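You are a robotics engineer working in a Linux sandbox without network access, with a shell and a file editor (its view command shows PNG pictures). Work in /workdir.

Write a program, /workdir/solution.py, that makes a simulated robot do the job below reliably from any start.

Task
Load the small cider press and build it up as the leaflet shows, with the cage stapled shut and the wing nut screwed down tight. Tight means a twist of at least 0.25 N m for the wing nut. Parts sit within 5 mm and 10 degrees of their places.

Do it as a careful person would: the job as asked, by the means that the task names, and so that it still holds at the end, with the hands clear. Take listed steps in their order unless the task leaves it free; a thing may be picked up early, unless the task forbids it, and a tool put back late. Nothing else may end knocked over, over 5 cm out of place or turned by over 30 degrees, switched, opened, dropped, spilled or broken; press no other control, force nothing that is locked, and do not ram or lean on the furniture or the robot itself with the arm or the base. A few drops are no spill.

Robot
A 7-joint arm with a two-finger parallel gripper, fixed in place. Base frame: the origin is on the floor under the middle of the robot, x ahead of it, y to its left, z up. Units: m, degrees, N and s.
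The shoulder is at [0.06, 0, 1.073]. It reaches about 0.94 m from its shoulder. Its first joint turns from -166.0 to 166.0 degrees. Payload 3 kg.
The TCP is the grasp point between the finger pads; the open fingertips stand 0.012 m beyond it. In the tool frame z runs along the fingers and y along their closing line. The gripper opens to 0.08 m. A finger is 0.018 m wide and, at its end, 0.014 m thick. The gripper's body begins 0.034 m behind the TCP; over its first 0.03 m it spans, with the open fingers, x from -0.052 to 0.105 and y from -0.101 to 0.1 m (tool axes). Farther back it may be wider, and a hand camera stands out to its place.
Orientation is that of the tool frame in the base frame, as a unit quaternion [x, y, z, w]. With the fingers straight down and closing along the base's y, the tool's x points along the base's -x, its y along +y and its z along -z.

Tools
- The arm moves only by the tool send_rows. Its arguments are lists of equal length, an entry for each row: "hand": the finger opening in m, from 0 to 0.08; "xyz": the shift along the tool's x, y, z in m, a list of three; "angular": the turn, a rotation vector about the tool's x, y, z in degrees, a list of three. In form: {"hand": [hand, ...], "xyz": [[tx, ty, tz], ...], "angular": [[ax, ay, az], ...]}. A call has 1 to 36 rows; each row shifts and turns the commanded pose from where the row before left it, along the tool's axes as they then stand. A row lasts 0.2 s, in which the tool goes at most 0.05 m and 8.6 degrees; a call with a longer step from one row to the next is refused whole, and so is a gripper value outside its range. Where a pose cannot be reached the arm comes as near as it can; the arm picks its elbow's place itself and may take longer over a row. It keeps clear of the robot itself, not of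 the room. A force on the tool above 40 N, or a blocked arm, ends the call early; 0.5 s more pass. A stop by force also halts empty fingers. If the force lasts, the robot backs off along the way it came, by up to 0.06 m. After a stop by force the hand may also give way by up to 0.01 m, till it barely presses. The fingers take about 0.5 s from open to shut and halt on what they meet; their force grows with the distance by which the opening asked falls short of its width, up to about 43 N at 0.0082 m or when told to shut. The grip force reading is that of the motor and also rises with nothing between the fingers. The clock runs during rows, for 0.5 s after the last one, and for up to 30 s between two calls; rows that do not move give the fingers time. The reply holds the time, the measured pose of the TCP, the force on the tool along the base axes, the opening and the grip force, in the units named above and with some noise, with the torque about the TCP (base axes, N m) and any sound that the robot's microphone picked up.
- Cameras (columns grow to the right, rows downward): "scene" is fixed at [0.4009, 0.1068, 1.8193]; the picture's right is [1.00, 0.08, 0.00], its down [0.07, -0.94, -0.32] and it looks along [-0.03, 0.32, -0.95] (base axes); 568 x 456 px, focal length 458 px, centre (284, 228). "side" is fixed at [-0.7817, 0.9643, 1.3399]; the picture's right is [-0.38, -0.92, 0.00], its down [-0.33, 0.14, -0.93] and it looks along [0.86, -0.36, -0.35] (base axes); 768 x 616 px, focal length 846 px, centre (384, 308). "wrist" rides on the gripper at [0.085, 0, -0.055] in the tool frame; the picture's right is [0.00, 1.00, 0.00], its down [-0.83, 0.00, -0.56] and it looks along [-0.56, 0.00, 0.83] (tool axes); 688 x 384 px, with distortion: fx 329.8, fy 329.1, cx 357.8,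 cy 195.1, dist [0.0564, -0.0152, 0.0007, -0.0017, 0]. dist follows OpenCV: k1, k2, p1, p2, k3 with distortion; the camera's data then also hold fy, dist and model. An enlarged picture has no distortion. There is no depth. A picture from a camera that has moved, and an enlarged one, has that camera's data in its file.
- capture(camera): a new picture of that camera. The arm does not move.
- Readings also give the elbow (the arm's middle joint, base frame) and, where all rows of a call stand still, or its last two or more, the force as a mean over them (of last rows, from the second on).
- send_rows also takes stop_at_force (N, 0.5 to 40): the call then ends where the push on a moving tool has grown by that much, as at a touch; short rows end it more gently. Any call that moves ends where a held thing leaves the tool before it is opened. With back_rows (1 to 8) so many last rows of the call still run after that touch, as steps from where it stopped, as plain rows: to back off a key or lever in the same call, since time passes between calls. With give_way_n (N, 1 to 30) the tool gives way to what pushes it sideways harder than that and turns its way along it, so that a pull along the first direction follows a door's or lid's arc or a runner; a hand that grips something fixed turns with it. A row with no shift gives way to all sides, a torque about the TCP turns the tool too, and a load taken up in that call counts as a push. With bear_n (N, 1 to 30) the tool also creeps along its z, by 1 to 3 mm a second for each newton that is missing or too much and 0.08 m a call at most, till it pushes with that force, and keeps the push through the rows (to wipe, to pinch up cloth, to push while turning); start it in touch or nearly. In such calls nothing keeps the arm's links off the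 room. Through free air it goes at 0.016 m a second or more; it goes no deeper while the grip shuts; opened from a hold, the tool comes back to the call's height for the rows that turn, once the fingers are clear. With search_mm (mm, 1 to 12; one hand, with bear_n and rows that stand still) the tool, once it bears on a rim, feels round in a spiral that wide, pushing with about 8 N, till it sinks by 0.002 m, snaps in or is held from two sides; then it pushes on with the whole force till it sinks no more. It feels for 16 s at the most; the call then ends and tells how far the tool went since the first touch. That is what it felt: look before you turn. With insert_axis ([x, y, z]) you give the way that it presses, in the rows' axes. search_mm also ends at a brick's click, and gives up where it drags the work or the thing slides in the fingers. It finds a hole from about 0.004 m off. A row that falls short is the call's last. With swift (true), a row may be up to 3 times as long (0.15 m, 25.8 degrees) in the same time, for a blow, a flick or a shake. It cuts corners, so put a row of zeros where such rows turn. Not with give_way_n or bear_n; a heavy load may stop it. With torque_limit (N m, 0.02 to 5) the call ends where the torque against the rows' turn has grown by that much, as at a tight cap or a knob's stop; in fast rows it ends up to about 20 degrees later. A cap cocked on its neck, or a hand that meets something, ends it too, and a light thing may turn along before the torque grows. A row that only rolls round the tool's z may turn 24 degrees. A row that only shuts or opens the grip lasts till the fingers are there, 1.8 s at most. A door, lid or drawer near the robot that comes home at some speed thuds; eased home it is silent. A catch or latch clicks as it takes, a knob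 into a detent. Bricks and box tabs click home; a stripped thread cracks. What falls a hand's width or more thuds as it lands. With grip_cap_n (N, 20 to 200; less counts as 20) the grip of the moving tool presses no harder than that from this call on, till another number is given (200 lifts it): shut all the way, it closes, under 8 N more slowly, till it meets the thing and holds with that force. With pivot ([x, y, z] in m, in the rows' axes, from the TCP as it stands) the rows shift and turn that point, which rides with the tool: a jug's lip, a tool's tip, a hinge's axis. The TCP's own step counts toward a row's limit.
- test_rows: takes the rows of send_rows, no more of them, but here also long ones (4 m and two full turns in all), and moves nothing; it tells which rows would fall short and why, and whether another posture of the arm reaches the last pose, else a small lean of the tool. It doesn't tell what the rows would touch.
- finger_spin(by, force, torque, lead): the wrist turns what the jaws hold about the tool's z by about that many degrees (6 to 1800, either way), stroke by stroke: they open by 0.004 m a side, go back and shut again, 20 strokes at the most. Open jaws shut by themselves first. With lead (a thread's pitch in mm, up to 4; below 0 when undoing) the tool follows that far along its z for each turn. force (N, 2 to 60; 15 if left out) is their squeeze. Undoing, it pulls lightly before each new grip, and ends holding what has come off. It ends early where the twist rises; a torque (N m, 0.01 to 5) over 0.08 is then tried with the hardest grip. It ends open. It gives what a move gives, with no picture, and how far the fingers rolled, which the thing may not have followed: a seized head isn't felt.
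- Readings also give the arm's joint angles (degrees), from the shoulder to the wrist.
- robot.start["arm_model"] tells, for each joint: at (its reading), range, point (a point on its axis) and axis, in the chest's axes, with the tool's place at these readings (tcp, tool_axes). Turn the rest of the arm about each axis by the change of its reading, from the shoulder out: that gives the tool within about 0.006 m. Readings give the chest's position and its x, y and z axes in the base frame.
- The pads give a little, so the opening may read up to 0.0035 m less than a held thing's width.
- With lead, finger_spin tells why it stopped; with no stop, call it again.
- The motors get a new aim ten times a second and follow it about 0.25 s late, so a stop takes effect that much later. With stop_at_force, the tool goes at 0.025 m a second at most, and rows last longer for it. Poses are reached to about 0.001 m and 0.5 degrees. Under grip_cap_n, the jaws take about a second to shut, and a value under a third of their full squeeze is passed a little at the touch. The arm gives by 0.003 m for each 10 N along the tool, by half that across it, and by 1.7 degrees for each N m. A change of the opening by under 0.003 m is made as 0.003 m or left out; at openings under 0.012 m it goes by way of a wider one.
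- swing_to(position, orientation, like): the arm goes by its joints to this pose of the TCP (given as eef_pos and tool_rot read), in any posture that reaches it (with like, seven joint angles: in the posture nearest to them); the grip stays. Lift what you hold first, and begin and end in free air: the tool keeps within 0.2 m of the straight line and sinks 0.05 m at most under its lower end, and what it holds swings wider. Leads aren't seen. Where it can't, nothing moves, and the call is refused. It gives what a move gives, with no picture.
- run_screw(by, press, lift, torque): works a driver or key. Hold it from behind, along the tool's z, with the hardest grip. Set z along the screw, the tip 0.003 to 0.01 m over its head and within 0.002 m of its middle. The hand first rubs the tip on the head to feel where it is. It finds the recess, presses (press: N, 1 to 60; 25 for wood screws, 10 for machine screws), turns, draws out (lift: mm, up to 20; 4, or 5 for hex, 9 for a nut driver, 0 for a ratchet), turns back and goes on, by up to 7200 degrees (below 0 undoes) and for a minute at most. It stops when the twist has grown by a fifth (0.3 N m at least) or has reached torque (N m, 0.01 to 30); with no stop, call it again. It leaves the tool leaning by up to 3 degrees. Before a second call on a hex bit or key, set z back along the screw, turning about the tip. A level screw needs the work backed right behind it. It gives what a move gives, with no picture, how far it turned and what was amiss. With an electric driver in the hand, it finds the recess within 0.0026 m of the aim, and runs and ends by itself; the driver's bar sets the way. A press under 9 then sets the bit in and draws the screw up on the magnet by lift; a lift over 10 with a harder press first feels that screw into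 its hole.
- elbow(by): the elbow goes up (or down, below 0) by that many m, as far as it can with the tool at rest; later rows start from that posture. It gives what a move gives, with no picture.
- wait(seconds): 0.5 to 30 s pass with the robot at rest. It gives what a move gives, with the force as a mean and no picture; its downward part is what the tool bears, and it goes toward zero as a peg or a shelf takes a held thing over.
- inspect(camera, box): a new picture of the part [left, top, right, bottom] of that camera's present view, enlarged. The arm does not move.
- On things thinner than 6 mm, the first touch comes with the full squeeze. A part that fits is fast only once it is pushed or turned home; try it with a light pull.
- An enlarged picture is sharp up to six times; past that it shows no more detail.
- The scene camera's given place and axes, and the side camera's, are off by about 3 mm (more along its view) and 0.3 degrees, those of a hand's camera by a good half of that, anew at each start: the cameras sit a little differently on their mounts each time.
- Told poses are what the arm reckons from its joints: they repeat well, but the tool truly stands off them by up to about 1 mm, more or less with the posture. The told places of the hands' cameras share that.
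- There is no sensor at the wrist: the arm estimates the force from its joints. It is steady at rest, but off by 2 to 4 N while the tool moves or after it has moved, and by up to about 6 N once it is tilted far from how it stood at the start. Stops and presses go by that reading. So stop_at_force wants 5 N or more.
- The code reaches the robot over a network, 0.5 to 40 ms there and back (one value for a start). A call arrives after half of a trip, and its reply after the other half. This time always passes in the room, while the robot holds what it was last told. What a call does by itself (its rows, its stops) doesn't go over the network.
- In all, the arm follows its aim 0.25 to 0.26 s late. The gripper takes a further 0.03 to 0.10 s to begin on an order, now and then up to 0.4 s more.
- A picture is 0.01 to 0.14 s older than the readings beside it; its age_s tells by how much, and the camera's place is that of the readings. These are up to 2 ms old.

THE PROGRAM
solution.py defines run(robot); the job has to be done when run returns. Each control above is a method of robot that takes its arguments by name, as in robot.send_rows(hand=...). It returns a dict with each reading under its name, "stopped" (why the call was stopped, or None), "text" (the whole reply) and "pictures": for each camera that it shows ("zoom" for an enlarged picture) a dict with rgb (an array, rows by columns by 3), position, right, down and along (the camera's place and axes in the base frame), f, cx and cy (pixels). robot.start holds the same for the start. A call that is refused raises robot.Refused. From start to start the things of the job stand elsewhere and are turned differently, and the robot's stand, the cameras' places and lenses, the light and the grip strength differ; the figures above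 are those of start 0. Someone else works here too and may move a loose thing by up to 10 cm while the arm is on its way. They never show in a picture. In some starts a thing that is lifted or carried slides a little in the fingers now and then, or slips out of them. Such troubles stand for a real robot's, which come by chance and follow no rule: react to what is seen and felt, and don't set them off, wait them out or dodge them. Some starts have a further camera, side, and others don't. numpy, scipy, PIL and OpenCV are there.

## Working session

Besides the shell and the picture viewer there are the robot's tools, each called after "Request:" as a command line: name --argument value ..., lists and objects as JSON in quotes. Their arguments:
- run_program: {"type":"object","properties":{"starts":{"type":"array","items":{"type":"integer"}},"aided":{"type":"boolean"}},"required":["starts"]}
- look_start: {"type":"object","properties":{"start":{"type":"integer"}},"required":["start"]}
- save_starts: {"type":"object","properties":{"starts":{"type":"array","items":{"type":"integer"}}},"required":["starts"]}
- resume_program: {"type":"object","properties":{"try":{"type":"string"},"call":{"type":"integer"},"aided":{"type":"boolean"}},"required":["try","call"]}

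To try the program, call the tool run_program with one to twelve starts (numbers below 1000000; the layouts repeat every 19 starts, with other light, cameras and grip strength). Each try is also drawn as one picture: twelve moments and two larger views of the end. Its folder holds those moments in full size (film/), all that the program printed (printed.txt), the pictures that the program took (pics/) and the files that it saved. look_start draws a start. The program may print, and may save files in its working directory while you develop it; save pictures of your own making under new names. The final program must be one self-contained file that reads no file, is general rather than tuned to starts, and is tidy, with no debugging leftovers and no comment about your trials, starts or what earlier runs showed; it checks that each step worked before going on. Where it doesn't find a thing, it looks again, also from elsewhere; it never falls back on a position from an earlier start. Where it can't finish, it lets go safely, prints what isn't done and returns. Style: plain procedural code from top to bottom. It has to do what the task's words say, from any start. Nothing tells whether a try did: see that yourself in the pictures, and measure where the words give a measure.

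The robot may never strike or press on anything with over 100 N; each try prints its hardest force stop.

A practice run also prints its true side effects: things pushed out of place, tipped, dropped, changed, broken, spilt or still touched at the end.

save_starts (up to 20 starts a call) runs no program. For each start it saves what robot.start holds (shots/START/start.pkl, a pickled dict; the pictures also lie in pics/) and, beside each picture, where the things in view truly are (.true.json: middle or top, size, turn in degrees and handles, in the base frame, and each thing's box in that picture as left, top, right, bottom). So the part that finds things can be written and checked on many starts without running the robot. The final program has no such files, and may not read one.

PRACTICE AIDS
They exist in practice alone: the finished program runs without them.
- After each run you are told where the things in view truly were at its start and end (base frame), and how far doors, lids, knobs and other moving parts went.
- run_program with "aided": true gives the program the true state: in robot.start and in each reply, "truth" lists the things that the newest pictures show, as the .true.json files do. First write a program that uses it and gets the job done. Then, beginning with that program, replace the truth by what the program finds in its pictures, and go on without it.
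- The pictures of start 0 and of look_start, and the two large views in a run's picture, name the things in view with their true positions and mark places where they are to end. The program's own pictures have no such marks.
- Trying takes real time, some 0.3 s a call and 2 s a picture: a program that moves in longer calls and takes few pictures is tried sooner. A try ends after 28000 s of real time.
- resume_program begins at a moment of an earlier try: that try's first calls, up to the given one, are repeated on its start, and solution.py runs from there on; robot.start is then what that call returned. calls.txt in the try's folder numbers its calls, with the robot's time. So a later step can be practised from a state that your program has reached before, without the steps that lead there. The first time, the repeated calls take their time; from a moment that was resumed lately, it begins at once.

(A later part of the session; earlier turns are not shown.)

```bash
cd /workdir && cat src/h_handle.py
```

```text
# ---------------------------------------------------------------- picking up and setting down

GRIP = dict(bundle=25)
FITS_TO = dict(cage='cage', staple='cage', board='cage', block='board')
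NUDGES = [(0, 0, 0), (0, 0, 0), (0, 1.5, 0), (0, -1.5, 0), (1.8, 0, 0), (-1.8, 0, 0)]
DOWN_WITHIN = dict(bundle=2, cage=1.5, staple=3.3, board=2, block=2.5, plate=3.3, nut=3.3)  # mm above its place, at the first try


def rise(w, height):
    """Go straight up, with care while the fingers are still beside something."""
    top = raised(w['aim'], height)
    return move(w, [raised(w['aim'], min(height, 0.025))], 0.006, stop_at_force=15) and (height <= 0.025 or move(w, [top], 0.02))


def holding(w):
    """Whether the fingers still hold their part. If they don't, it is taken as lost below them."""
    thing = w['held']
    if thing and (w['width'] < 0.4 * thing['grasp']['width'] or 'left the tool' in str(w['stopped'])):
        pose = w['tool'] @ thing['in_hand']
        thing.update(pose=shift(*pose[:2, 3], BENCH) @ turn(z=yaw_of(pose)), lost=True)
        w.update(held=None, dropped=True)
        set_fingers(w, 0.03)
    return w['held'] is not None


def reach_for(w, pick):
    """Bring the open fingers round a part, looking twice on the way. Returns False if it has moved or something is in the way."""
    thing, planned = pick['thing'], tool_for(pick)
    if not travel(w, raised(planned, 0.07)):
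        pick['grasp']['cost'] += 2
        return False
    set_fingers(w, pick['opening'])
    for height in (0.028, 0):
        seen = find_near(w, wrist_view(w), thing)
        distance, angle = apart(planned, tool_for(pick))
        if not seen or distance > 0.007 or angle > 7:
            pick['grasp']['cost'] += 2 if fallen(thing) and not seen else 0.4
            return False
        if not move(w, [raised(tool_for(pick), max(height, 0.022)), raised(tool_for(pick), height)], 0.005, stop_at_force=12):
            pick['grasp']['cost'] += 2
            thing['lost'] = w['dropped']
            return False
    settle(w)
    return True


def roll_block(block):
    """Take a block to lie a quarter turn further round: its 18 and 20 mm sides look alike, but the fingers tell them apart."""
    centre, foot = shift(*SHAPES['block']['middle']), lowest([body(block)])
    block['pose'] = block['pose'] @ centre @ turn(y=-90 if down_of(block)[0] > 0.5 else 90) @ inverse(centre)
    block['pose'] = raised(block['pose'], foot - lowest([body(block)]))


def pick_up(w, pick):
    """Grip a part and lift it. Returns False, with empty fingers, if that fails."""
    thing, grasp = pick['thing'], pick['grasp']
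    if reach_for(w, pick):
        set_fingers(w, 0, grip_cap_n=GRIP.get(thing['kind'], 200))
        unsure = thing['kind'] == 'block' and (w['dropped'] or fallen(thing))
        if unsure and (w['width'] > 0.0184) != (grasp['width'] > 0.019) and w['width'] > 0.015:
            roll_block(thing)
        elif abs(w['width'] - grasp['width']) < 0.005:
            thing.update(in_hand=inverse(w['tool']) @ gripped(thing, grasp, pick['skew']), grasp=grasp, placed=False, views=[])
            thing['in_hand'][1, 3] = inverse(grasp['pose'])[1, 3]
            w['held'] = thing
            way = [shift(*pick['aside'] * share) @ raised(w['aim'], 0.003) for share in (0, 1)]
            move(w, way + [raised(way[-1], 0.03)], 0.006)
            if holding(w):
                see_hold(w, wrist_view(w))
            return holding(w)
        else:
            grasp['cost'] += 1
            thing['lost'] = True
            w['tried'].append(w['tool'])
        set_fingers(w, pick['opening'])
    rise(w, max(0.005, tool_for(pick)[2, 3] + 0.07 - w['aim'][2, 3]))
    return False


def adapted(w, kind, goal):
    """A part's goal in the press, made to suit the parts that it fits to as they were seen. A staple has some play in its eyes."""
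    poses = [inverse(goal) @ thing['pose'] for thing in w['things'] if thing['kind'] == FITS_TO.get(kind) and thing.get('placed')]
    if kind in ('staple', 'block'):
        x, y = (EYE_X, EYE_Y) if kind == 'staple' else (PLACES['block'][0], 25)
        ends = [min(apply(pose, np.array([[-x, y, 0], [x, y, 0]]) * MM), key=lambda p: abs(p[0])) for pose in poses]
        low, high = sorted(ends, key=lambda p: p[1])
        middle, (across, along, _) = (low + high) / 2, high - low
        angle = -np.degrees(np.arctan2(across, along))
        if kind == 'staple':
            return goal @ shift(*middle[:2]) @ turn(z=angle - np.clip(angle / 2, -3, 3))
        return goal @ shift(middle[0]) @ turn(z=angle)
    if kind == 'board':
        cage = min(poses, key=lambda pose: abs(yaw_of(pose)))
        return goal @ shift(0.7 * cage[0, 3], 0.5 * cage[1, 3] + 0.5 * MM)
    return set_down_pose(w, kind, goal) @ shift(0.6 * poses[0][0, 3] if poses else 0)


def lower(w, goal_now, way, at_press):
    """Carry the held part along a way in, to the pose that goal_now gives, till it bears.

    Where it bears too soon, it is lifted, looked at and tried again a little
    to one side. Returns whether it got all the way down.
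    """
    thing = w['held']

    def tool_at(offset, nudge=(0, 0, 0)):
        goal = goal_now()
        return shift(*turn(z=yaw_of(goal))[:3, :3] @ np.add(offset, nudge) * MM) @ goal @ inverse(thing['in_hand'])

    for attempt, nudge in enumerate(NUDGES):
        for _ in range(3):
            if not (travel(w, tool_at(way[0])) and holding(w)):
                return False
            view = wrist_view(w)
            if not see_hold(w, view) and at_press:
                return False
            if at_press:
                see_press(w, view, FITS_TO.get(thing['kind']))
            distance, angle = apart(w['aim'], tool_at(way[0]))
            if distance < 0.006 and angle < 6:
                break
        top = tool_at(way[0])
        if clearance([(HAND, tool_at((0, 0, 0)))], obstacles_of(w)) < 0.001:
            return False
        if move(w, [tool_at(offset, nudge) for offset in way], 0.004, stop_at_force=10):
            settle(w)
            move(w, [tool_at((*way[-1][:2], -3), nudge)], 0.0025, stop_at_force=8)
        if not holding(w):
            return False
        above = (w['tool'] - tool_at((0, 0, 0)))[2, 3]
        if above < (DOWN_WITHIN[thing['kind']] + 0.3 * attempt + (0 if at_press else 12 if thing['grasp']['pinch'] else 3)) * MM:
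            if at_press and thing['kind'] == 'cage':
                move(w, [tool_at((0, 0, max(above, 0) / MM + 0.4))], 0.001, stop_at_force=8)
            return True
        move(w, [raised(w['aim'], 0.004), top], 0.005, stop_at_force=15)
    return False


def let_go(w, rolls=False):
    """Open the fingers and take the hand up, first drawing it back if the part is to roll over or lies above the fingers."""
    thing = w['held']
    thing['pose'], w['held'] = w['tool'] @ thing['in_hand'], None
    opening = roll_opening(thing['kind'], w['width']) if rolls else release_opening(w['width'])
    if rolls and bench_room(w['aim'], opening) < 0.001:
        send(w, [raised(w['aim'], 0.002 - bench_room(w['aim'], opening))])
    set_fingers(w, opening)
    if rolls:
        move(w, [w['aim'] @ shift(z=-DRAW_BACK)], 0.004, stop_at_force=12)
    elif thing['grasp']['pinch']:
        ways = [w['aim'] @ shift(z=-back) for back in (0, 0.01, 0.02, 0.03, 0.045)]
        clear = [tool for tool in ways if column_room(gripper(tool, w['opening'] + 0.002), [body(thing)], 0.001, 0.001) >= 0.001]
        move(w, (clear + ways[-1:])[:1], 0.005, stop_at_force=12)
    rise(w, 0.07)


def put_at_edge(w, tool):
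    """Stand the held bundle on the bench's edge. The lower finger feels for that edge, starting from a pose just beyond it."""
    thing = w['held']
    if not (travel(w, raised(tool, 0.09)) and holding(w)):
        return
    if move(w, [raised(tool, 0.005)], 0.006, stop_at_force=10) and not move(w, [w['aim'] @ shift(z=0.025)], 0.003, stop_at_force=7):
        free = w['aim'] @ shift(z=-0.001)
        move(w, [free, raised(free, -0.006)], 0.002, stop_at_force=6)
        if holding(w):
            thing.update(pose=w['tool'] @ thing['in_hand'], lost=True)
            w['held'] = None
            set_fingers(w, 0.075)
    move(w, [w['aim'] @ shift(z=-0.005 if holding(w) else -0.035)], 0.005, stop_at_force=12)
    rise(w, 0.09)


def put_on_bench(w, spot):
    """Set the held part down at a pose outside the press. Returns whether the hand is empty."""
    thing = w['held']
    if hangs_over(spot @ inverse(thing['in_hand'])):
        put_at_edge(w, spot @ inverse(thing['in_hand']))
    elif lower(w, lambda: spot, WAYS_IN['staple'] if thing['kind'] == 'staple' else [(0, 0, 22), (0, 0, 6)], False):
        rolls = thing['grasp']['pinch'] and comes_to_rest(thing['kind'], -spot[2:3, :3])[0] @ -spot[2, :3] < 0.99
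        let_go(w, rolls)
        thing.update(pose=spot, lost=rolls or (thing['kind'] == 'cage' and thing['grasp']['pinch']))
        if not thing['lost']:
            find_near(w, wrist_view(w), thing)
    return not holding(w)


def slide_out(w, thing):
    """Push or draw a part that cannot be gripped where it lies into the open. Returns whether there is a way to."""
    slide = plan_slide(w, thing) if on_bench(w, thing) else None
    if slide is None or not travel(w, raised(slide[0], 0.09)):
        return False
    first, way, drawn = slide
    w['tried'].append(first)
    set_fingers(w, 0)
    ready = move(w, [raised(first, 0.004 * drawn)], 0.006, stop_at_force=10)
    if ready and (not drawn or not move(w, [raised(first, -0.007)], 0.002, stop_at_force=6)):
        first = raised(w['aim'], -0.002 * drawn)
        move(w, [first, shift(*way) @ first], 0.005, stop_at_force=12)
        if not drawn:
            move(w, [shift(*-0.004 * unit(way)) @ w['aim']], 0.004)
    rise(w, 0.09)
    set_fingers(w, 0.03)
    thing['lost'] = w['dropped'] = True
    return True


def present_grasp(w):
    """The grasp by which the part is seen to be held. It is let go higher up if the hand would now meet the bench first."""
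    grasp = dict(w['held']['grasp'], pose=inverse(w['held']['in_hand']))
    tool = raised(grasp['release'], BENCH) @ grasp['pose']
    lack = 0 if hangs_over(tool) else max(0, 0.0002 - bench_room(tool, grasp['width'] + 0.006))
    return dict(grasp, release=raised(grasp['release'], lack))


def set_down(w, origin=None):
    """Empty the hand: at a free spot on the bench, or else where the part came from, or else on whatever is below it."""
    thing, failed = w['held'], []
    for _ in range(3 if origin is None or thing['kind'] != 'staple' or on_bench(w, thing) else 0):
        spot = spot_on_bench(w, thing, present_grasp(w), failed)
        if spot is None:
            break
        if put_on_bench(w, spot):
            return
        failed.append(spot)
    if origin is None or not put_on_bench(w, origin):
        move(w, [raised(w['aim'], BENCH - w['aim'][2, 3])], 0.005, stop_at_force=8)
        if holding(w):
            let_go(w)
            thing['lost'] = w['dropped'] = True


def put_in_press(w):
    """Put the held part into a free place and see that it sits there. Returns whether the hand is empty."""
    thing, kind, grasp = w['held'], w['held']['kind'], w['held']['grasp']
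    distance, angle = apart(grasp['pose'], inverse(thing['in_hand']))
    held_by = grasp if distance < 0.003 and angle < 4.5 else present_grasp(w)
    goal = best_goal(w, thing, held_by, free_places(w, kind), state_of(w['chain'], w['aim'], w['joints']))[1]
    if goal is None:
        return False
    place = inverse(w['press']['pose']) @ goal
    if not lower(w, lambda: adapted(w, kind, w['press']['pose'] @ place), WAYS_IN[kind], True):
        grasp['cost'] += 1
        return not holding(w)
    let_go(w)
    thing.update(pose=adapted(w, kind, w['press']['pose'] @ place), placed=kind != 'nut')
    if kind == 'nut':
        return True
    view = wrist_view(w)
    see_press(w, view)
    thing['lost'] = not shows(w, view, thing, 0.18)
    thing['placed'] = not thing['lost'] and sits_at(thing, w['press']['pose'] @ place)
    return True


# ---------------------------------------------------------------- the wing nut

PITCH, NUT_SEAT = 1.75 * MM, (FLOOR + 135) * MM
TWIST = 0.6  # as the arm reads it; well over what is asked, since the reading is rough
LEAD = 30  # the fingers take the hub this far round towards the wings, which they push once the hub slips


def see_nut(w, nut):
    """Open the fingers wide of the wings and place the nut on the spindle. Returns how far it stands above the plate."""
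    set_fingers(w, 0.068)
    view = wrist_view(w)
    see_press(w, view)
    shape, others = SHAPES['nut'], others_in_view(w, nut)
    black = (likeness(view, 'nut') - 0.3) * ~silhouette(view, view['hand'])
    poses = [shift(*w['press']['pose'][:2, 3], nut['pose'][2, 3]) @ turn(z=yaw_of(nut['pose']) + angle) for angle in range(-90, 90, 3)]
    pose = max(poses, key=lambda pose: black[silhouette(view, [(shape, pose)])].sum())
    nut['pose'] = fit(view, shape, pose, others, (0.3, 0.3, 2, 0.01, 0.01, 2), SPREADS[1:])
    nut['lost'] = edge_support(view, *body(nut), others) < 0.4
    return nut['pose'][2, 3] - BENCH - NUT_SEAT


def grip_nut(w, nut):
    """Roll the open hand back round the nut, to where a stroke begins, and close it. Returns whether it holds the hub."""
    back = (w['joints'][6] + yaw_of(w['aim']) - yaw_of(nut['pose']) + LEAD - FIRST_ROLL + 45) % 180 + FIRST_ROLL - 45 - w['joints'][6]
    tool = tool_pose(apply(nut['pose'], [0, 0, 0.016]), yaw_of(w['aim']))
    send(w, [tool @ turn(z=angle) for angle in np.linspace(0, back, int(abs(back) / 22) + 2)])
    settle(w)
    set_fingers(w, 0)
    return abs(w['width'] - 0.026) < 0.005


def tighten(w, idle):
    """Turn on in small steps, reading the twist at rest. Returns whether the nut is tight."""
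    for _ in range(10):
        send(w, [w['aim'] @ turn(z=2.5)] * 3)
        if w['moment'][2] - idle > TWIST:
            return True
    return False


def screw_down(w, nut):
    """Run the nut, which has been set on the spindle, down in half turns and tighten it."""
    point, idle, tight = apply(nut['pose'], [0, 0, 0.016]), [0.0], False
    tool = tool_pose(point, bearing(w['chain'], point)[0] + 225)
    require(travel(w, raised(tool, 0.05)), 'the wing nut cannot be reached')
    set_fingers(w, 0.068)
    move(w, [tool], 0.008, stop_at_force=12)
    for _ in range(26):
        gap = see_nut(w, nut)
        if tight or nut['lost']:
            break
        if not grip_nut(w, nut):
            continue
        in_hand, near = inverse(w['tool']) @ nut['pose'], gap < 0.0014
        start = raised(w['aim'], -0.001 if gap > 0.0095 else 0)  # a light push, for the thread to take
        angles = np.arange(0, LAST_ROLL - w['joints'][6], 5 if near else 15)[1:]
        if send(w, [start @ turn(z=angle) @ shift(z=PITCH * angle / 360) for angle in angles], torque_limit=0.45):
            idle.append(w['moment'][2])
        elif gap < 0.003:
            tight = tighten(w, np.median(idle))
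        nut['pose'] = w['tool'] @ in_hand
    nut['placed'] = tight and gap < 0.002 and not nut['lost']
    rise(w, 0.07)
    require(nut['placed'] or nut['lost'], 'the wing nut is not tight')
```

```bash
cd /workdir && cat src/f_plan.py | head -260
```

```text
# ---------------------------------------------------------------- choosing grasps

ORDER = ('bundle', 'cage', 'staple', 'board', 'block', 'plate', 'nut')

# Where the parts go in the press: x and z in mm; a second one goes opposite the first.
PLACES = dict(bundle=(0, FLOOR), cage=(0, FLOOR), staple=(EYE_X, FLOOR + EYE_TOP), board=(0, FLOOR + 62),
              block=(19.1, FLOOR + 94), plate=(0, FLOOR + 114), nut=(0, FLOOR + 145))
COUNTS = dict(bundle=2, cage=2, staple=2, board=2, block=2, plate=1, nut=1)

# The way into the press, as offsets (mm) from the place. The hand stops at the first and looks, and goes straight down from the last.
# A cage half pushes its bundle home, and comes down well clear of the tray's rib.
WAYS_IN = dict(
    bundle=[(0, 6, 28), (0, 3, 14), (0, 0, 9)],
    cage=[(0, 7, 24), (0, 5, 16), (0, -3, 15), (0, -3, 7), (0, 2, 6.5)],
    staple=[(0, 0, 30), (0, 0, 24)],
    board=[(0, 4, 42), (0, 0, 34)],
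    block=[(0, 0, 16), (0, 0, 9)],
    plate=[(0, 0, 57), (0, 0, 51)],
    nut=[(0, 0, 22), (0, 0, 16)])

# Where the fingers can hold a part: the point (mm), the direction of the pads' faces, the width (mm) and a cost.
HOLDS = dict(
    bundle=[((0, 31, 52), 0, 46, 0)] + [((x, 30.5, 56), 0, 45, 0.3) for x in (-19, 19)],
    cage=[((*spun(np.array([0, 61.2]), a), 86), a, 9, abs(a) / 40) for a in SLAT_ANGLES[1:-1]],
    staple=[((0, 0, 16), 0, 28, 0), ((0, 0, 22.5), 90, 10, 0.5)],
    board=[((x, 25, 32), 0, 14, abs(x) / 50) for x in (-32, -19.3, 0, 19.3, 32)] + [((0, 25, 44.7), 90, 16, 3)],
    block=[((0, y, 19.5), 90, 18, abs(y) / 50) for y in (-38, -30, -21, 0, 21, 30, 38)],
    plate=[((0, 0, 22.5), a, 28, 0) for a in range(0, 180, 20)],
    nut=[((0, 0, 16), 0, 26, 0), ((0, 0, 19), 90, 58, 1.5)])
# The same for a part that has fallen over: a point between the pads (mm), the line that they close along, and the width (mm).
PINCHES = dict(
    bundle=[((x, y, 31), (0, 0, 1), 61) for x, y in ((-33, 33), (33, 33), (-33, 19), (33, 19), (0, 42), (0, 18))],
    cage=[((*spun(np.array([0, 61.2]), a), z), (*spun(np.array([0, 1]), a), 0), 8) for a in SLAT_ANGLES[[0, -1]] for z in (38, 52)]
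    + [((x, 11, 78.6), (0, 0, 1), 13) for x in (-79, 79)],
    staple=[((0, 0, 15), (0, 1, 0), 28), ((0, 4, 18), (1, 0, 0), 10), ((0, 0, -13), (0, 1, 0), 25)],
    board=[((x, 30, 6), (0, 1, 0), 47) for x in (-15, 0, 15)] + [((x, y, 6), (0, 0, 1), 12) for x, y in ((0, 49), (0, 3.5), (-20, 3.5), (20, 3.5))]
    + [((0, 36.5, 18.3), (0, 0.68, -0.73), 51)],
    block=[((0, y, z), line, width) for y in (-39, -27, 27, 39) for z, line, width in ((19.5, (1, 0, 0), 18), (10, (0, 0, 1), 20))],
    plate=[((0, 0, 4), (*line, 0), 56) for line in circle(1, corners=12)[:6]] + [((0, 20, 4), (0, 0, 1), 8)],
    nut=[((0, 0, 19), (*spun(np.array([1, 0]), a), 0), 58) for a in (0, 12, -12)] + [((x, 0, 19), (0, 0, 1), 22) for x in (-23, 23)])
# Each part's centre of mass (mm), and the ways of lying (see DOWNS) from which it is more easily righted than from the others.
BALANCE = dict(bundle=(0, 28, 31), cage=(0, 38, 48), staple=(0, 0, 10), board=(0, 26, 11.7), block=(0, 0, 10), plate=(0, 0, 7), nut=(0, 0, 12.5))
HANDIER = dict(cage=[(0, 1, 0)], staple=[(1, 0, 0), (-1, 0, 0)], board=[(0, -0.92, 0.4)], block=[(0, 1, 0), (0, -1, 0)],
               nut=[(0.3, 1, 0), (-0.3, 1, 0)])
BOARD_TILTS = [(0, -0.79, -0.62), (0, 0.8, -0.6)]  # a board is let go leaning on the bench and on the lower finger, which is then drawn out
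DRAW_BACK = 0.06  # how far the fingers go back from a part that is to roll over
NO_BETTER = 10  # the cost of setting a fallen part down as it lay
LEANS = (0, 9, -9, 17, -17, 24, -24, 31, -31, 38, -38, 45, -45, 52, 60)
TIPS = [(0, angle) for angle in (0, 4, -4, 8, -8, 12, -12)]
TURNS = [(angle, 0) for angle in (0, 20, -20, 35, -35, 48, -48, 58, -58)]
# Ways to slide a part: where the fingers go (0 is behind it, -1 behind its top, above 0 on its top), their yaw from its way, and their lean.
SLIDES = [*product([0], range(0, 360, 30), (0, 20, 40, -17, -28)), *product((-1, 0.85, 0.7, 0.55, 0.3), (0, 30, -30), (0, -17, -28)),
          *product((-1, 0.85, 0.7, 0.55, 0.3), (180, 150, 210), (20, 40))]
FIRST_ROLL, LAST_ROLL = -135, 45  # of the last joint, in screwing


def places_of(w, kind):
    x, z = PLACES[kind]
    return [w['press']['pose'] @ turn(z=180 * side) @ shift(x * MM, 0, z * MM) for side in range(COUNTS[kind])]


def free_places(w, kind):
    taken = [middle_of(thing) for thing in w['things'] if thing['kind'] == kind and thing.get('placed')]
    return [place for place in places_of(w, kind)
            if all(np.linalg.norm(apply(place, SHAPES[kind]['middle']) - point) > 0.015 for point in taken)]


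def loose(w, kinds=ORDER):
    return [thing for thing in w['things'] if thing['kind'] in kinds and not thing.get('placed')]


def in_press(w, thing):
    return np.linalg.norm((middle_of(thing) - w['press']['pose'][:3, 3])[:2]) < 0.082


def on_bench(w, thing):
    return not in_press(w, thing) and (thing['kind'] != 'staple' or fallen(thing) or bool(thing.get('fell')))


def inside_edge(w, point):
    """How far a point lies behind the bench's front edge."""
    return apply(inverse(w['press']['pose']), point)[1] + w['edge']


def twins(kind, pose):
    """The poses in which a part does the same in the press."""
    return [pose @ turn(z=angle) for angle in range(0, 360, 30 if kind in ('plate', 'nut') else SYMMETRY.get(kind, 360))]


def upright_grasps(kind):
    """The grasps of a standing part, in its frame. A long part should be seen along its longer side."""
    standing = resting(kind, UPRIGHT)
    for (point, yaw, width, cost), flip, lean in product(HOLDS[kind], (0, 180), LEANS):
        pose = tool_pose(np.array(point) * MM, yaw + flip, lean)
        behind = max(0, (pose[:3, 3] - SHAPES[kind]['middle']) @ turn(z=yaw + flip)[:3, 0]) * dict(cage=1, block=0.2).get(kind, 0)
        yield dict(pose=pose, width=width * MM, lean=lean, pinch=False, spares=((0.014, 0), (0.006, 0.6)), release=standing, settled=standing,
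                   later=0, cost=cost + abs(lean) / 70 + 0.15 * (lean < 0) + behind / 0.008)


def bench_room(tool, opening):
    """How much the hand at a pose has to spare above the bench."""
    return min(lowest([(HAND, tool)]) - 0.006, lowest(fingers(tool, opening)) - 0.0008)


def comes_to_rest(kind, downs):
    """For each direction of a part's frame that points down as it is let go, the one that does once it has rolled to rest."""
    arms = SHAPES[kind]['corners'] - np.array(BALANCE[kind]) * MM
    for _ in range(200):
        foot = arms[(downs @ arms.T).argmax(1)]
        downs = unit(downs - 0.02 * unit(foot - downs * (foot * downs).sum(1, keepdims=True)))
    return downs


def better_attitudes(kind, down):
    """The ways to let a fallen part go so that it surely comes upright, or at least lies handier than it does.

    Returns the directions that point down as it is let go, those that do at rest, and the costs. The first leaves it as it is.
    """
    aims = unit(np.array([UPRIGHT, *HANDIER.get(kind, [])], float))
    handy = (aims @ down).max() > 0.85
    aims = aims[:0 if kind == 'bundle' else 1 if handy else None]
    heights, angles = np.linspace(-1, 1, 2000), 2.39996 * np.arange(2000)
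    downs = np.vstack([aims, np.c_[np.sqrt(1 - heights ** 2)[:, None] * np.c_[np.cos(angles), np.sin(angles)], heights]])
    rests, found = comes_to_rest(kind, downs), [(down, down, NO_BETTER)]
    for number, aim in enumerate(aims):
        tilts = downs[(downs @ downs[rests @ aim < 0.95].T).max(1) < np.cos(0.13)]
        if number == 0 and kind == 'board':
            tilts = unit(np.array(BOARD_TILTS))
        found += [(new, aim, 2.0 * (number > 0) + np.linalg.norm(new - aim) * 2) for new in tilts]
    return map(np.array, zip(*found))


def roll_opening(kind, width):
    return width + (0.024 if kind == 'board' else 0.012)


def best_release(kind, pose, width, attitudes):
    """How best to set a fallen part down by a grasp: its pose as it is let go, its pose at rest, and the cost.

    Where the hand would meet the bench first, the part is let go a little above it. A bundle
    is stood on the bench's edge, for which its weight has to be well beyond the fingertips.
    """
    beyond = apply(inverse(pose), np.array(BALANCE[kind]) * MM)[2] - FINGER['high'][2]
    if kind == 'bundle' and beyond > 0.012:
        return resting(kind, UPRIGHT), resting(kind, UPRIGHT), max(0, 0.018 - beyond) / 0.004
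    downs, aims, costs = attitudes
    depths = [(apply(frame, shape['corners']) @ downs.T).max(0)
              for shape, frame in [(SHAPES[kind], np.eye(4))] + gripper(pose, roll_opening(kind, width))]
    falls = np.max([depths[0], depths[1] + 0.008, depths[2] + 0.004, depths[3] + 0.004], axis=0) - depths[0]
    leans = np.degrees(np.arccos(np.clip(downs @ pose[:3, 2], -1, 1)))
    costs = np.r_[costs[0], np.where((falls < 0.035) & (leans < 86), costs + falls / 0.015 + (leans / 60) ** 2, np.inf)[1:]]
    best = costs.argmin()
    release = resting(kind, downs[best])
    corners = apply(release, SHAPES[kind]['corners'])
    foot, aim = shift(*corners[corners[:, 2].argmin()]), release[:3, :3] @ aims[best]
    settled = foot @ turn(*unit(np.cross(aim, UPRIGHT)) * np.degrees(np.arccos(min(1, -aim[2])))) @ inverse(foot) @ release
    settled[2, 3] -= apply(settled, SHAPES[kind]['corners'])[:, 2].min()
    return raised(release, falls[best] * (best > 0)), settled, costs[best]


def spare_openings(tool, width, part):
    """The (spare opening, cost) with which tilted fingers can come straight down round a part, the cheapest first."""
    found, hand_room = [], column_room([(HAND, tool)], [part], 0.001, 0.007)
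    for spare, cost in ((0.014, 0), (0.026, 0.2), (0.006, 0.2)):
        room = column_room(fingers(tool, width + spare), [part], 0.001, 0.006)
        if min(room, hand_room) >= 0.001:
            found.append((spare, cost + (0.006 - room) / 0.006 + (0.007 - hand_room) / 0.004))
    return sorted(found, key=lambda f: f[1])


def fallen_grasps(kind, down):
    """The grasps of a fallen part, each with the best way to set it down again."""
    lying, attitudes = raised(resting(kind, down), BENCH), list(better_attitudes(kind, down))
    for (point, line, width), flip, lean in product(PINCHES[kind], (1, -1), LEANS):
        point, line = apply(lying, np.array(point) * MM), flip * lying[:3, :3] @ unit(np.array(line))
        slope = np.degrees(np.arcsin(np.clip(line[2], -1, 1)))
        if abs(slope) < (46 if kind == 'board' and width == 12 else 27):
            tool = tool_pose(point, np.degrees(np.arctan2(line[0], -line[1])))
            room = bench_room(tool @ turn(x=-np.clip(slope, -35, 35)) @ turn(y=lean), width * MM + 0.008) - 0.0008
            tool = tool @ turn(x=-slope) @ shift(z=min(0, room) / np.cos(np.radians(slope))) @ turn(y=lean)
            x, _, z = apply(inverse(tool), point)
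            spares = spare_openings(tool, width * MM, (SHAPES[kind], lying)) if abs(x) < 0.008 and z < 0.0095 else []
            if spares:
                pose = inverse(lying) @ tool
                release, settled, later = best_release(kind, pose, width * MM, attitudes)
                yield dict(pose=pose, width=width * MM, lean=lean, pinch=True, spares=spares, release=release, settled=settled, later=later,
                           cost=abs(lean) / 140 + np.hypot(x, z) / 0.015 + (180 - tilt_of(pose)) / 60 * (kind in ('staple', 'block')))


def grasps_of(w, thing):
    """The grasps of a part as it lies, the cheapest first."""
    kind, key = thing['kind'], (thing['kind'], *down_of(thing).round(1) * fallen(thing))
    if key not in w['grasps']:
        grasps = fallen_grasps(kind, down_of(thing)) if fallen(thing) else upright_grasps(kind)
        grasps = [g for g in grasps if clearance(gripper(g['pose'], g['width'] + 0.005), [(SHAPES[kind], np.eye(4))]) > 0.0004]
        w['grasps'][key] = sorted(grasps, key=lambda grasp: grasp['cost'])
    return w['grasps'][key]


def column_room(bodies, obstacles, least, most):
    """The least gap, up to most, that some bodies have on a way straight up; it stops at one under the least."""
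    for height in (0, 0.02, 0.05, 0.09, 0.01, 0.035, 0.07, 0.12):
        most = clearance([(shape, raised(pose, height)) for shape, pose in bodies], obstacles, most)
        if most < least:
            break
    return most


def tightness(w, tool, opening, obstacles, least=0.0006):
    """0 where the arm has ample room to come straight down to a pose, more where it has less, and infinite where it can't.

    The fingers need the least room given.
    """
    if bench_room(tool, opening) < 0:
        return np.inf
    stretches = [wrist_distance(w['chain'], raised(tool, height)) for height in (0, 0.1, 0.2)]
    if max(stretches[:2]) > REACH:
        return np.inf
    hand_room = column_room([(HAND, tool)], obstacles, 0.003, 0.009)
    if hand_room < 0.003:
        return np.inf
    finger_room = column_room(fingers(tool, opening), obstacles, least, 0.003)
    joints = posture(w['chain'], tool)
    arm_room = 0 if joints is None else arm_clearance(w['chain'], joints, obstacles, 0.02)
    if finger_room < least or arm_room < 0.005:
        return np.inf
    above = posture(w['chain'], raised(tool, 0.07))
    if above is None or abs(above[6] - joints[6]) > 45:
        return np.inf
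    return ((0.009 - hand_room) / 0.004 + (0.003 - finger_room) / 0.002 + max(0, 0.0006 - finger_room) / 0.0007 + (0.02 - arm_room) / 0.01
            + max(0, max(stretches) - 0.69) / 0.03 + max(0, 25 - joints[5]) / 12 + max(0, abs(joints[6] + 45) - 140) / 30)


def way_out(w, thing, pose, tool, width):
    """The level shift that a part needs before it can be lifted straight up, or None. One on the bench's edge is first brought in."""
    if not on_bench(w, thing):
        return np.zeros(3)
    obstacles, part = obstacles_of(w, [thing]), [(SHAPES[thing['kind']], pose)]
    least = min(clearance([(part[0][0], raised(pose, 0.002))], obstacles, 0.002), 0.002) - 0.0005
    press, middle = w['press']['pose'], apply(pose, part[0][0]['middle'])
    if column_room([(part[0][0], raised(pose, 0.004))], obstacles, least, 0.002) < least:
        heading, lengths, otherwise = bearing_from(press, middle), (0.01, 0.02, 0.035), None
    elif inside_edge(w, middle) < 0.045:
        heading, lengths, otherwise = yaw_of(press) + 90, (0.08, 0.06, 0.04), np.zeros(3)
    else:
        return np.zeros(3)
    for length, angle in product(lengths, (0, 40, -40, 80, -80)):
        aside = length * turn(z=heading + angle)[:3, 0]
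        if max(wrist_distance(w['chain'], shift(*aside) @ raised(tool, height)) for height in (0, 0.1)) > REACH:
            continue
        ways = [[(shape, shift(*(share * aside + [0, 0, 0.002])) @ p) for shape, p in part + gripper(tool, width)] for share in (0.3, 0.65, 1)]
        if all(clearance(bodies, obstacles, 0.002) >= least for bodies in ways) and column_room(ways[-1], obstacles, 0.003, 0.003) >= 0.003:
            return aside
    return otherwise


def bearing_from(pose, point):
    return np.degrees(np.arctan2(point[1] - pose[1, 3], point[0] - pose[0, 3]))
```

```bash
cd /workdir && cat src/f_plan.py | tail -n +261
```

```text
def gripped(thing, grasp, skew):
    """A part's pose once the fingers have closed on it, turning and tipping it by the two angles of the skew."""
    tool = thing['pose'] @ grasp['pose']
    tip = turn(*skew[1] * np.cross(tool[:3, 1], [0, 0, 1]))
    return shift(*tool[:3, 3]) @ turn(z=skew[0]) @ tip @ shift(*-tool[:3, 3]) @ thing['pose']


def tool_for(pick):
    tool = gripped(pick['thing'], pick['grasp'], pick['skew']) @ pick['grasp']['pose']
    return raised(tool, max(0, -bench_room(tool, pick['opening'])))


def cost_of_skew(skew):
    return abs(skew[0]) / 12 + abs(skew[1]) / 3


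def tried_in_vain(w, tool):
    """Whether the fingers have twice been at about this pose without getting a part away from there."""
    return sum(np.linalg.norm(pose[:3, 3] - tool[:3, 3]) < 0.012 and abs(pose[:3, 1] @ tool[:3, 1]) > 0.98 for pose in w['tried']) > 1


def pick_option(w, thing, grasp, skew=(0, 0)):
    """How to pick a part up by a grasp, or None."""
    tool = gripped(thing, grasp, skew) @ grasp['pose']
    if wrist_distance(w['chain'], tool) > REACH or tried_in_vain(w, tool):
        return None
    pose, obstacles = gripped(thing, grasp, (skew[0], 0)), obstacles_of(w, [thing])
    angle = np.radians(abs(skew[0]) + abs(skew[1]))
    for spare, cost in grasp['spares']:
        opening = max(grasp['width'] / np.cos(angle) + 0.02 * np.tan(angle) + spare, 0.014)
        if opening > 0.08 or clearance(gripper(tool, opening), [body(thing)], 0.002) < 0.0003:
            continue
        cost += tightness(w, tool, opening, obstacles) + cost_of_skew(skew)
        swept = [(SHAPES[thing['kind']], gripped(thing, grasp, (share * skew[0], 0))) for share in (0.33, 0.67, 1) if skew[0]]
        if np.isfinite(cost) and clearance(swept, obstacles, 0.002) >= 0.002:
            aside = way_out(w, thing, pose, tool, grasp['width'])
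            if aside is not None:
                return dict(thing=thing, grasp=grasp, skew=skew, opening=opening, aside=aside, cost=cost + grasp['cost'])
    return None


def release_opening(width):
    return max(width + 0.004, 0.013)


def set_down_pose(w, kind, place):
    """Where a part is let go: a little off the tray's rib. The second bundle leaves room for a finger beside the first."""
    offset = dict(bundle=0.8, cage=0.7, board=0.5).get(kind, 0) * MM
    for first in w['things']:
        if kind == first['kind'] == 'bundle' and first.get('placed'):
            ends = apply(inverse(place) @ first['pose'], [[-0.025, 0, 0], [0.025, 0, 0]])
            offset = np.clip(0.0032 + ends[:, 1].max(), 0.001, 0.005)
    return place @ shift(y=offset)


def cost_of_placing(w, thing, grasp, goal):
    """How tight it is to put a part at a goal in the press by a grasp. The fingers may just touch its neighbours as they open."""
    kind, obstacles, opening = thing['kind'], obstacles_of(w, [thing]), release_opening(grasp['width'])
    pose = set_down_pose(w, kind, goal)
    cost = tightness(w, pose @ grasp['pose'], opening, obstacles, -0.001)
    aside = pose @ shift(y=WAYS_IN[kind][0][1] * MM, z=min(WAYS_IN[kind][0][2], 25) * MM)
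    return max(cost, tightness(w, aside @ grasp['pose'], grasp['width'], obstacles)) if np.isfinite(cost) else cost


def best_goal(w, thing, grasp, places, start):
    """The cheapest (cost, goal) at which a part, coming from the tool pose start, can be put into one of the places."""
    kind, best = thing['kind'], (np.inf, None)
    for goal in (twin for place in places for twin in twins(kind, place)):
        cost = cost_of_placing(w, thing, grasp, goal)
        if cost < best[0]:
            tool = set_down_pose(w, kind, goal) @ grasp['pose']
            turning = abs(state_of(w['chain'], tool, posture(w['chain'], tool))[3] - start[3]) / PER_DEGREE
            cost += turning / 600 + turning ** 2 * abs(grasp['lean']) / 1.5e6
            best = min(best, (cost, goal), key=lambda b: b[0])
    return best


def plan_direct(w, things, places, skews=((0, 0),)):
    """The best way to take one of some parts straight to one of the places, or None."""
    best, choices = None, [(skew, grasp, thing) for thing in things for skew in skews[:1 if fallen(thing) else None]
                           for grasp in grasps_of(w, thing) if tilt_of(grasp['pose']) > 105]
    for skew, grasp, thing in sorted(choices, key=lambda c: cost_of_skew(c[0]) + c[1]['cost']):
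        if best and grasp['cost'] + cost_of_skew(skew) + 0.3 >= best['cost']:
            break
        pick = pick_option(w, thing, grasp, skew)
        if pick and (best is None or pick['cost'] < best['cost']):
            tool = tool_for(pick)
            pick['cost'] += best_goal(w, thing, grasp, places, state_of(w['chain'], tool, posture(w['chain'], tool)))[0]
            if pick['cost'] < (best['cost'] if best else np.inf):
                best = pick
    return best


def best_pick(w, thing, enough=0.0):
    """The best way to pick a part up and set it down elsewhere, or None; the search ends at one that costs no more than enough."""
    best = None
    for skew, grasp in product(TURNS[:5] + TIPS[3:] if fallen(thing) else TIPS[:5] + TURNS[1:], grasps_of(w, thing)):
        if best is None or enough < best['cost'] > grasp['cost'] + grasp['later'] + cost_of_skew(skew):
            pick = pick_option(w, thing, grasp, skew)
            if pick and (best is None or pick['cost'] + grasp['later'] < best['cost']):
                best = dict(pick, cost=pick['cost'] + grasp['later'])
    return best


def best_placings(w, thing, places):
    """The few cheapest (cost, grasp) for putting a part into the press, or for righting it, wherever it comes from."""
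    found, goals = [], [twin for place in places for twin in twins(thing['kind'], place)[::3 if thing['kind'] in ('plate', 'nut') else 1]]
    for grasp in grasps_of(w, thing):
        if len(found) > 3 and grasp['cost'] > found[3][0]:
            break
        costs = [cost_of_placing(w, thing, grasp, goal) for goal in goals if tilt_of(grasp['pose']) > 105]
        cost = grasp['cost'] + min(*costs, np.inf, 3 + grasp['later'] if fallen(thing) and grasp['later'] < NO_BETTER else np.inf)
        if np.isfinite(cost):
            found = sorted(found + [(cost, grasp)], key=lambda f: f[0])
    return [(cost, grasp) for cost, grasp in found[:4] if cost < found[0][0] + 1]


def built_up_to(w, kind):
    """The world as it will be when it is the turn of a kind of part."""
    done = ORDER[:ORDER.index(kind)]
    things = [thing for thing in w['things'] if thing['kind'] not in done]
    return dict(w, things=things + [dict(kind=k, pose=place, placed=True) for k in done for place in places_of(w, k)])


def hangs_over(tool):
    """Whether the hand at a pose reaches below the bench's top."""
    return lowest([(HAND, tool)]) < -0.04


def spot_at_edge(w, thing, grasp):
    """A free pose on the bench's front edge for a bundle that is held by its top and bottom, with the level hand beyond the edge; or None."""
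    obstacles, best = obstacles_of(w, [thing]), (np.inf, None)
    for x, roll in product(np.arange(-0.55, 0.56, 0.025), (0, 180)):
        tool = w['press']['pose'] @ shift(x, -w['edge'] - 0.022, SHAPES['bundle']['middle'][2]) @ turn(x=-90) @ turn(z=roll)
        spot = tool @ inverse(grasp['pose'])
        room = clearance([(SHAPES['bundle'], spot)], obstacles, 0.07)
        if room > 0.035 and np.linalg.norm(apply(tool, [0, 0, -0.207])[:2]) > 0.4 and posture(w['chain'], tool) is not None:
            cost = tightness(w, raised(tool, 0.09), grasp['width'], obstacles) + (0.07 - room) / 0.02
            best = min(best, (cost + 2 * np.linalg.norm(tool[:3, 3] - middle_of(thing)), spot), key=lambda b: b[0])
    return best[1]


def spot_on_bench(w, thing, grasp, shunned=()):
    """A free pose on the bench, away from some shunned ones, at which a part can be set down by a grasp and well taken on; or None."""
    kind, shape, chain = thing['kind'], SHAPES[thing['kind']], w['chain']
    rest, settled = grasp['release'], grasp['settled']
    if hangs_over(raised(rest, BENCH) @ grasp['pose']):
        return spot_at_edge(w, thing, grasp)
    later, obstacles = built_up_to(w, kind), obstacles_of(w, [thing])
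    later['things'] = [other for other in later['things'] if other is not thing]
    placings = best_placings(later, dict(kind=kind, pose=settled), free_places(w, kind))
    tool = w['tool'] if thing is w['held'] else thing['pose'] @ grasp['pose']
    yaw = twist_and_lean(tool)[0] - twist_and_lean(rest @ grasp['pose'])[0]
    choices = []
    for point in shifts_within(0.6, 0.035) + w['press']['pose'][:3, 3]:
        radius, from_press = bearing(chain, point)[1], np.linalg.norm(point - w['press']['pose'][:3, 3])
        if 0.42 < radius < 0.76 and from_press > 0.2 and cv2.pointPolygonTest(w['bench'], point[:2], True) > shape['radius'] - 0.02:
            cost = 3 * np.linalg.norm(point[:2] - tool[:2, 3]) + 4 * abs(radius - 0.58)
            cost += 10 * sum(np.linalg.norm(point[:2] - pose[:2, 3]) < 0.1 for pose in shunned)
            choices += [(cost + abs(wrap(angle)) / 200, shift(*point) @ turn(z=yaw + angle)) for angle in range(0, 360, 20)]
    best = np.inf, None
    for cost, spot in sorted(choices, key=lambda c: c[0]):
        if cost > best[0] - 1:
            break
        room = clearance([(shape, spot @ settled)], obstacles, 0.06 if grasp['pinch'] else 0.035)
        if room >= 0.035:
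            tools = [spot @ rest @ grasp['pose'] @ shift(z=-back) for back in (0, DRAW_BACK)[:1 + grasp['pinch']]]
            cost += max(tightness(w, tool, grasp['width'] + 0.006, obstacles) for tool in tools) + grasp['pinch'] * (0.06 - room) / 0.02
            if cost < best[0]:
                picks = [(placing - g['cost'], pick_option(later, dict(kind=kind, pose=spot @ settled), g)) for placing, g in placings]
                cost += min([placing + pick['cost'] - placings[0][0] for placing, pick in picks if pick], default=np.inf)
                best = min(best, (cost, spot @ rest), key=lambda c: c[0])
    return best[1]


def behind_part(thing, tool, along, hooked):
    """The tool, with shut fingers, moved to just behind a part: close above the bench, or hooked behind its top. None where they miss it."""
    shape = SHAPES[thing['kind']]
    height, gap = (np.clip(apply(thing['pose'], shape['corners'])[:, 2].max() - BENCH - 0.014, 0.008, 0.04), 0.004) if hooked else (0.003, 0.006)
    tool = shift(*-(shape['radius'] + 0.04) * along) @ raised(tool, height - lowest(fingers(tool, 0)))
    for _ in range(8):
        tool = shift(*(clearance(fingers(tool, 0), [body(thing)]) - gap) * along) @ tool
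    return None if hooked and clearance(fingers(shift(*0.01 * along) @ raised(tool, 0.004), 0), [body(thing)]) > 0 else tool


def upon_part(thing, tool, along, share):
    """The same with the fingertips on the part, a share of the way to its front; None where they find no low, level face there."""
    shape, corners = SHAPES[thing['kind']], apply(thing['pose'], SHAPES[thing['kind']]['corners'])
    front = corners[corners @ along > (corners @ along).max() - 0.002].mean(0)
    tool = shift(*share * (front - tool[:3, 3])[:2], corners[:, 2].max() - BENCH - lowest(fingers(tool, 0))) @ tool
    for _ in range(8):
        tool = raised(tool, -min(clearance(fingers(tool, 0), [body(thing)]), lowest(fingers(tool, 0))))
    tips = np.vstack([apply(pose, finger['probes']) for finger, pose in fingers(tool, 0)])
    tips = tips[tips[:, 2] < tips[:, 2].min() + 0.0003]
    gaps = [gap_to_points(shape, apply(inverse(thing['pose']), tips + ahead * along), 0.002) for ahead in (0, 0.003)]
    return raised(tool, 0.002) if max(gaps) < 0.001 and 0.004 < tips[0, 2] - BENCH < 0.04 else None


def open_ends(w, thing, along):
    """The (cost, length) of the ways along which a part can slide in a direction: the more in the open it ends, the cheaper."""
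    shape, obstacles, middle = SHAPES[thing['kind']], obstacles_of(w, [thing]), middle_of(thing)
    least, ends = clearance([(shape, raised(thing['pose'], 0.002))], obstacles, 0.004) - 0.001, []
    nearest = min(0.12, np.linalg.norm((middle - w['press']['pose'][:3, 3])[:2]) - 0.003)
    for steps in range(1, 17):
        way = 0.01 * steps * along
        part, (x, y, _) = [(shape, shift(*way) @ raised(thing['pose'], 0.002))], apply(inverse(w['press']['pose']), middle + way)
        if y + w['edge'] < shape['radius'] + 0.02 or np.hypot(x, y) < nearest or clearance(part, obstacles, 0.004) < least:
            break
        if steps % 2 == 0 and steps > 2:
            crowding, far = 0.12 - column_room(part, obstacles, 0, 0.12), max(0, bearing(w['chain'], middle + way)[1] - 0.68)
            ends.append((crowding / 0.015 + far / 0.01 + steps / 8, 0.01 * steps))
    return ends


def plan_slide(w, thing):
    """How to slide a part that is hemmed in, or too far off, into the open with the shut fingers, or None.

    They push it from behind, or draw it by its top. Gives the tool's first pose, its shift, and whether it is drawn.
    """
    obstacles, best = obstacles_of(w, [thing]), (np.inf, None)
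    ends = {heading: open_ends(w, thing, turn(z=heading)[:3, 0]) for heading in range(0, 360, 15)}
    headings = sorted(filter(ends.get, ends), key=lambda heading: min(ends[heading]))
    for heading, (share, yaw, lean) in product(headings, SLIDES):
        along, cost = turn(z=heading)[:3, 0], abs(lean) / 40 + (yaw % 180 > 0) + (share != 0)
        if cost + min(ends[heading])[0] + 0.5 >= best[0]:
            continue
        tool = tool_pose(middle_of(thing), heading + yaw, lean)
        tool = upon_part(thing, tool, along, share) if share > 0 else behind_part(thing, tool, along, share < 0)
        if tool is None or tried_in_vain(w, tool) or clearance([(HAND, shift(*0.012 * along) @ tool)], [body(thing)]) < 0.003:
            continue
        tight = tightness(w, tool, 0, obstacles + [body(thing)])
        for end_cost, length in ends[heading]:
            if cost + tight + min(ends[heading])[0] < best[0]:
                tight = max(tight, tightness(w, shift(*length * along) @ tool, 0, obstacles))
                best = min(best, (cost + tight + end_cost, (tool, (length + 0.006) * along, share > 0)), key=lambda b: b[0])
    return best[1]
```

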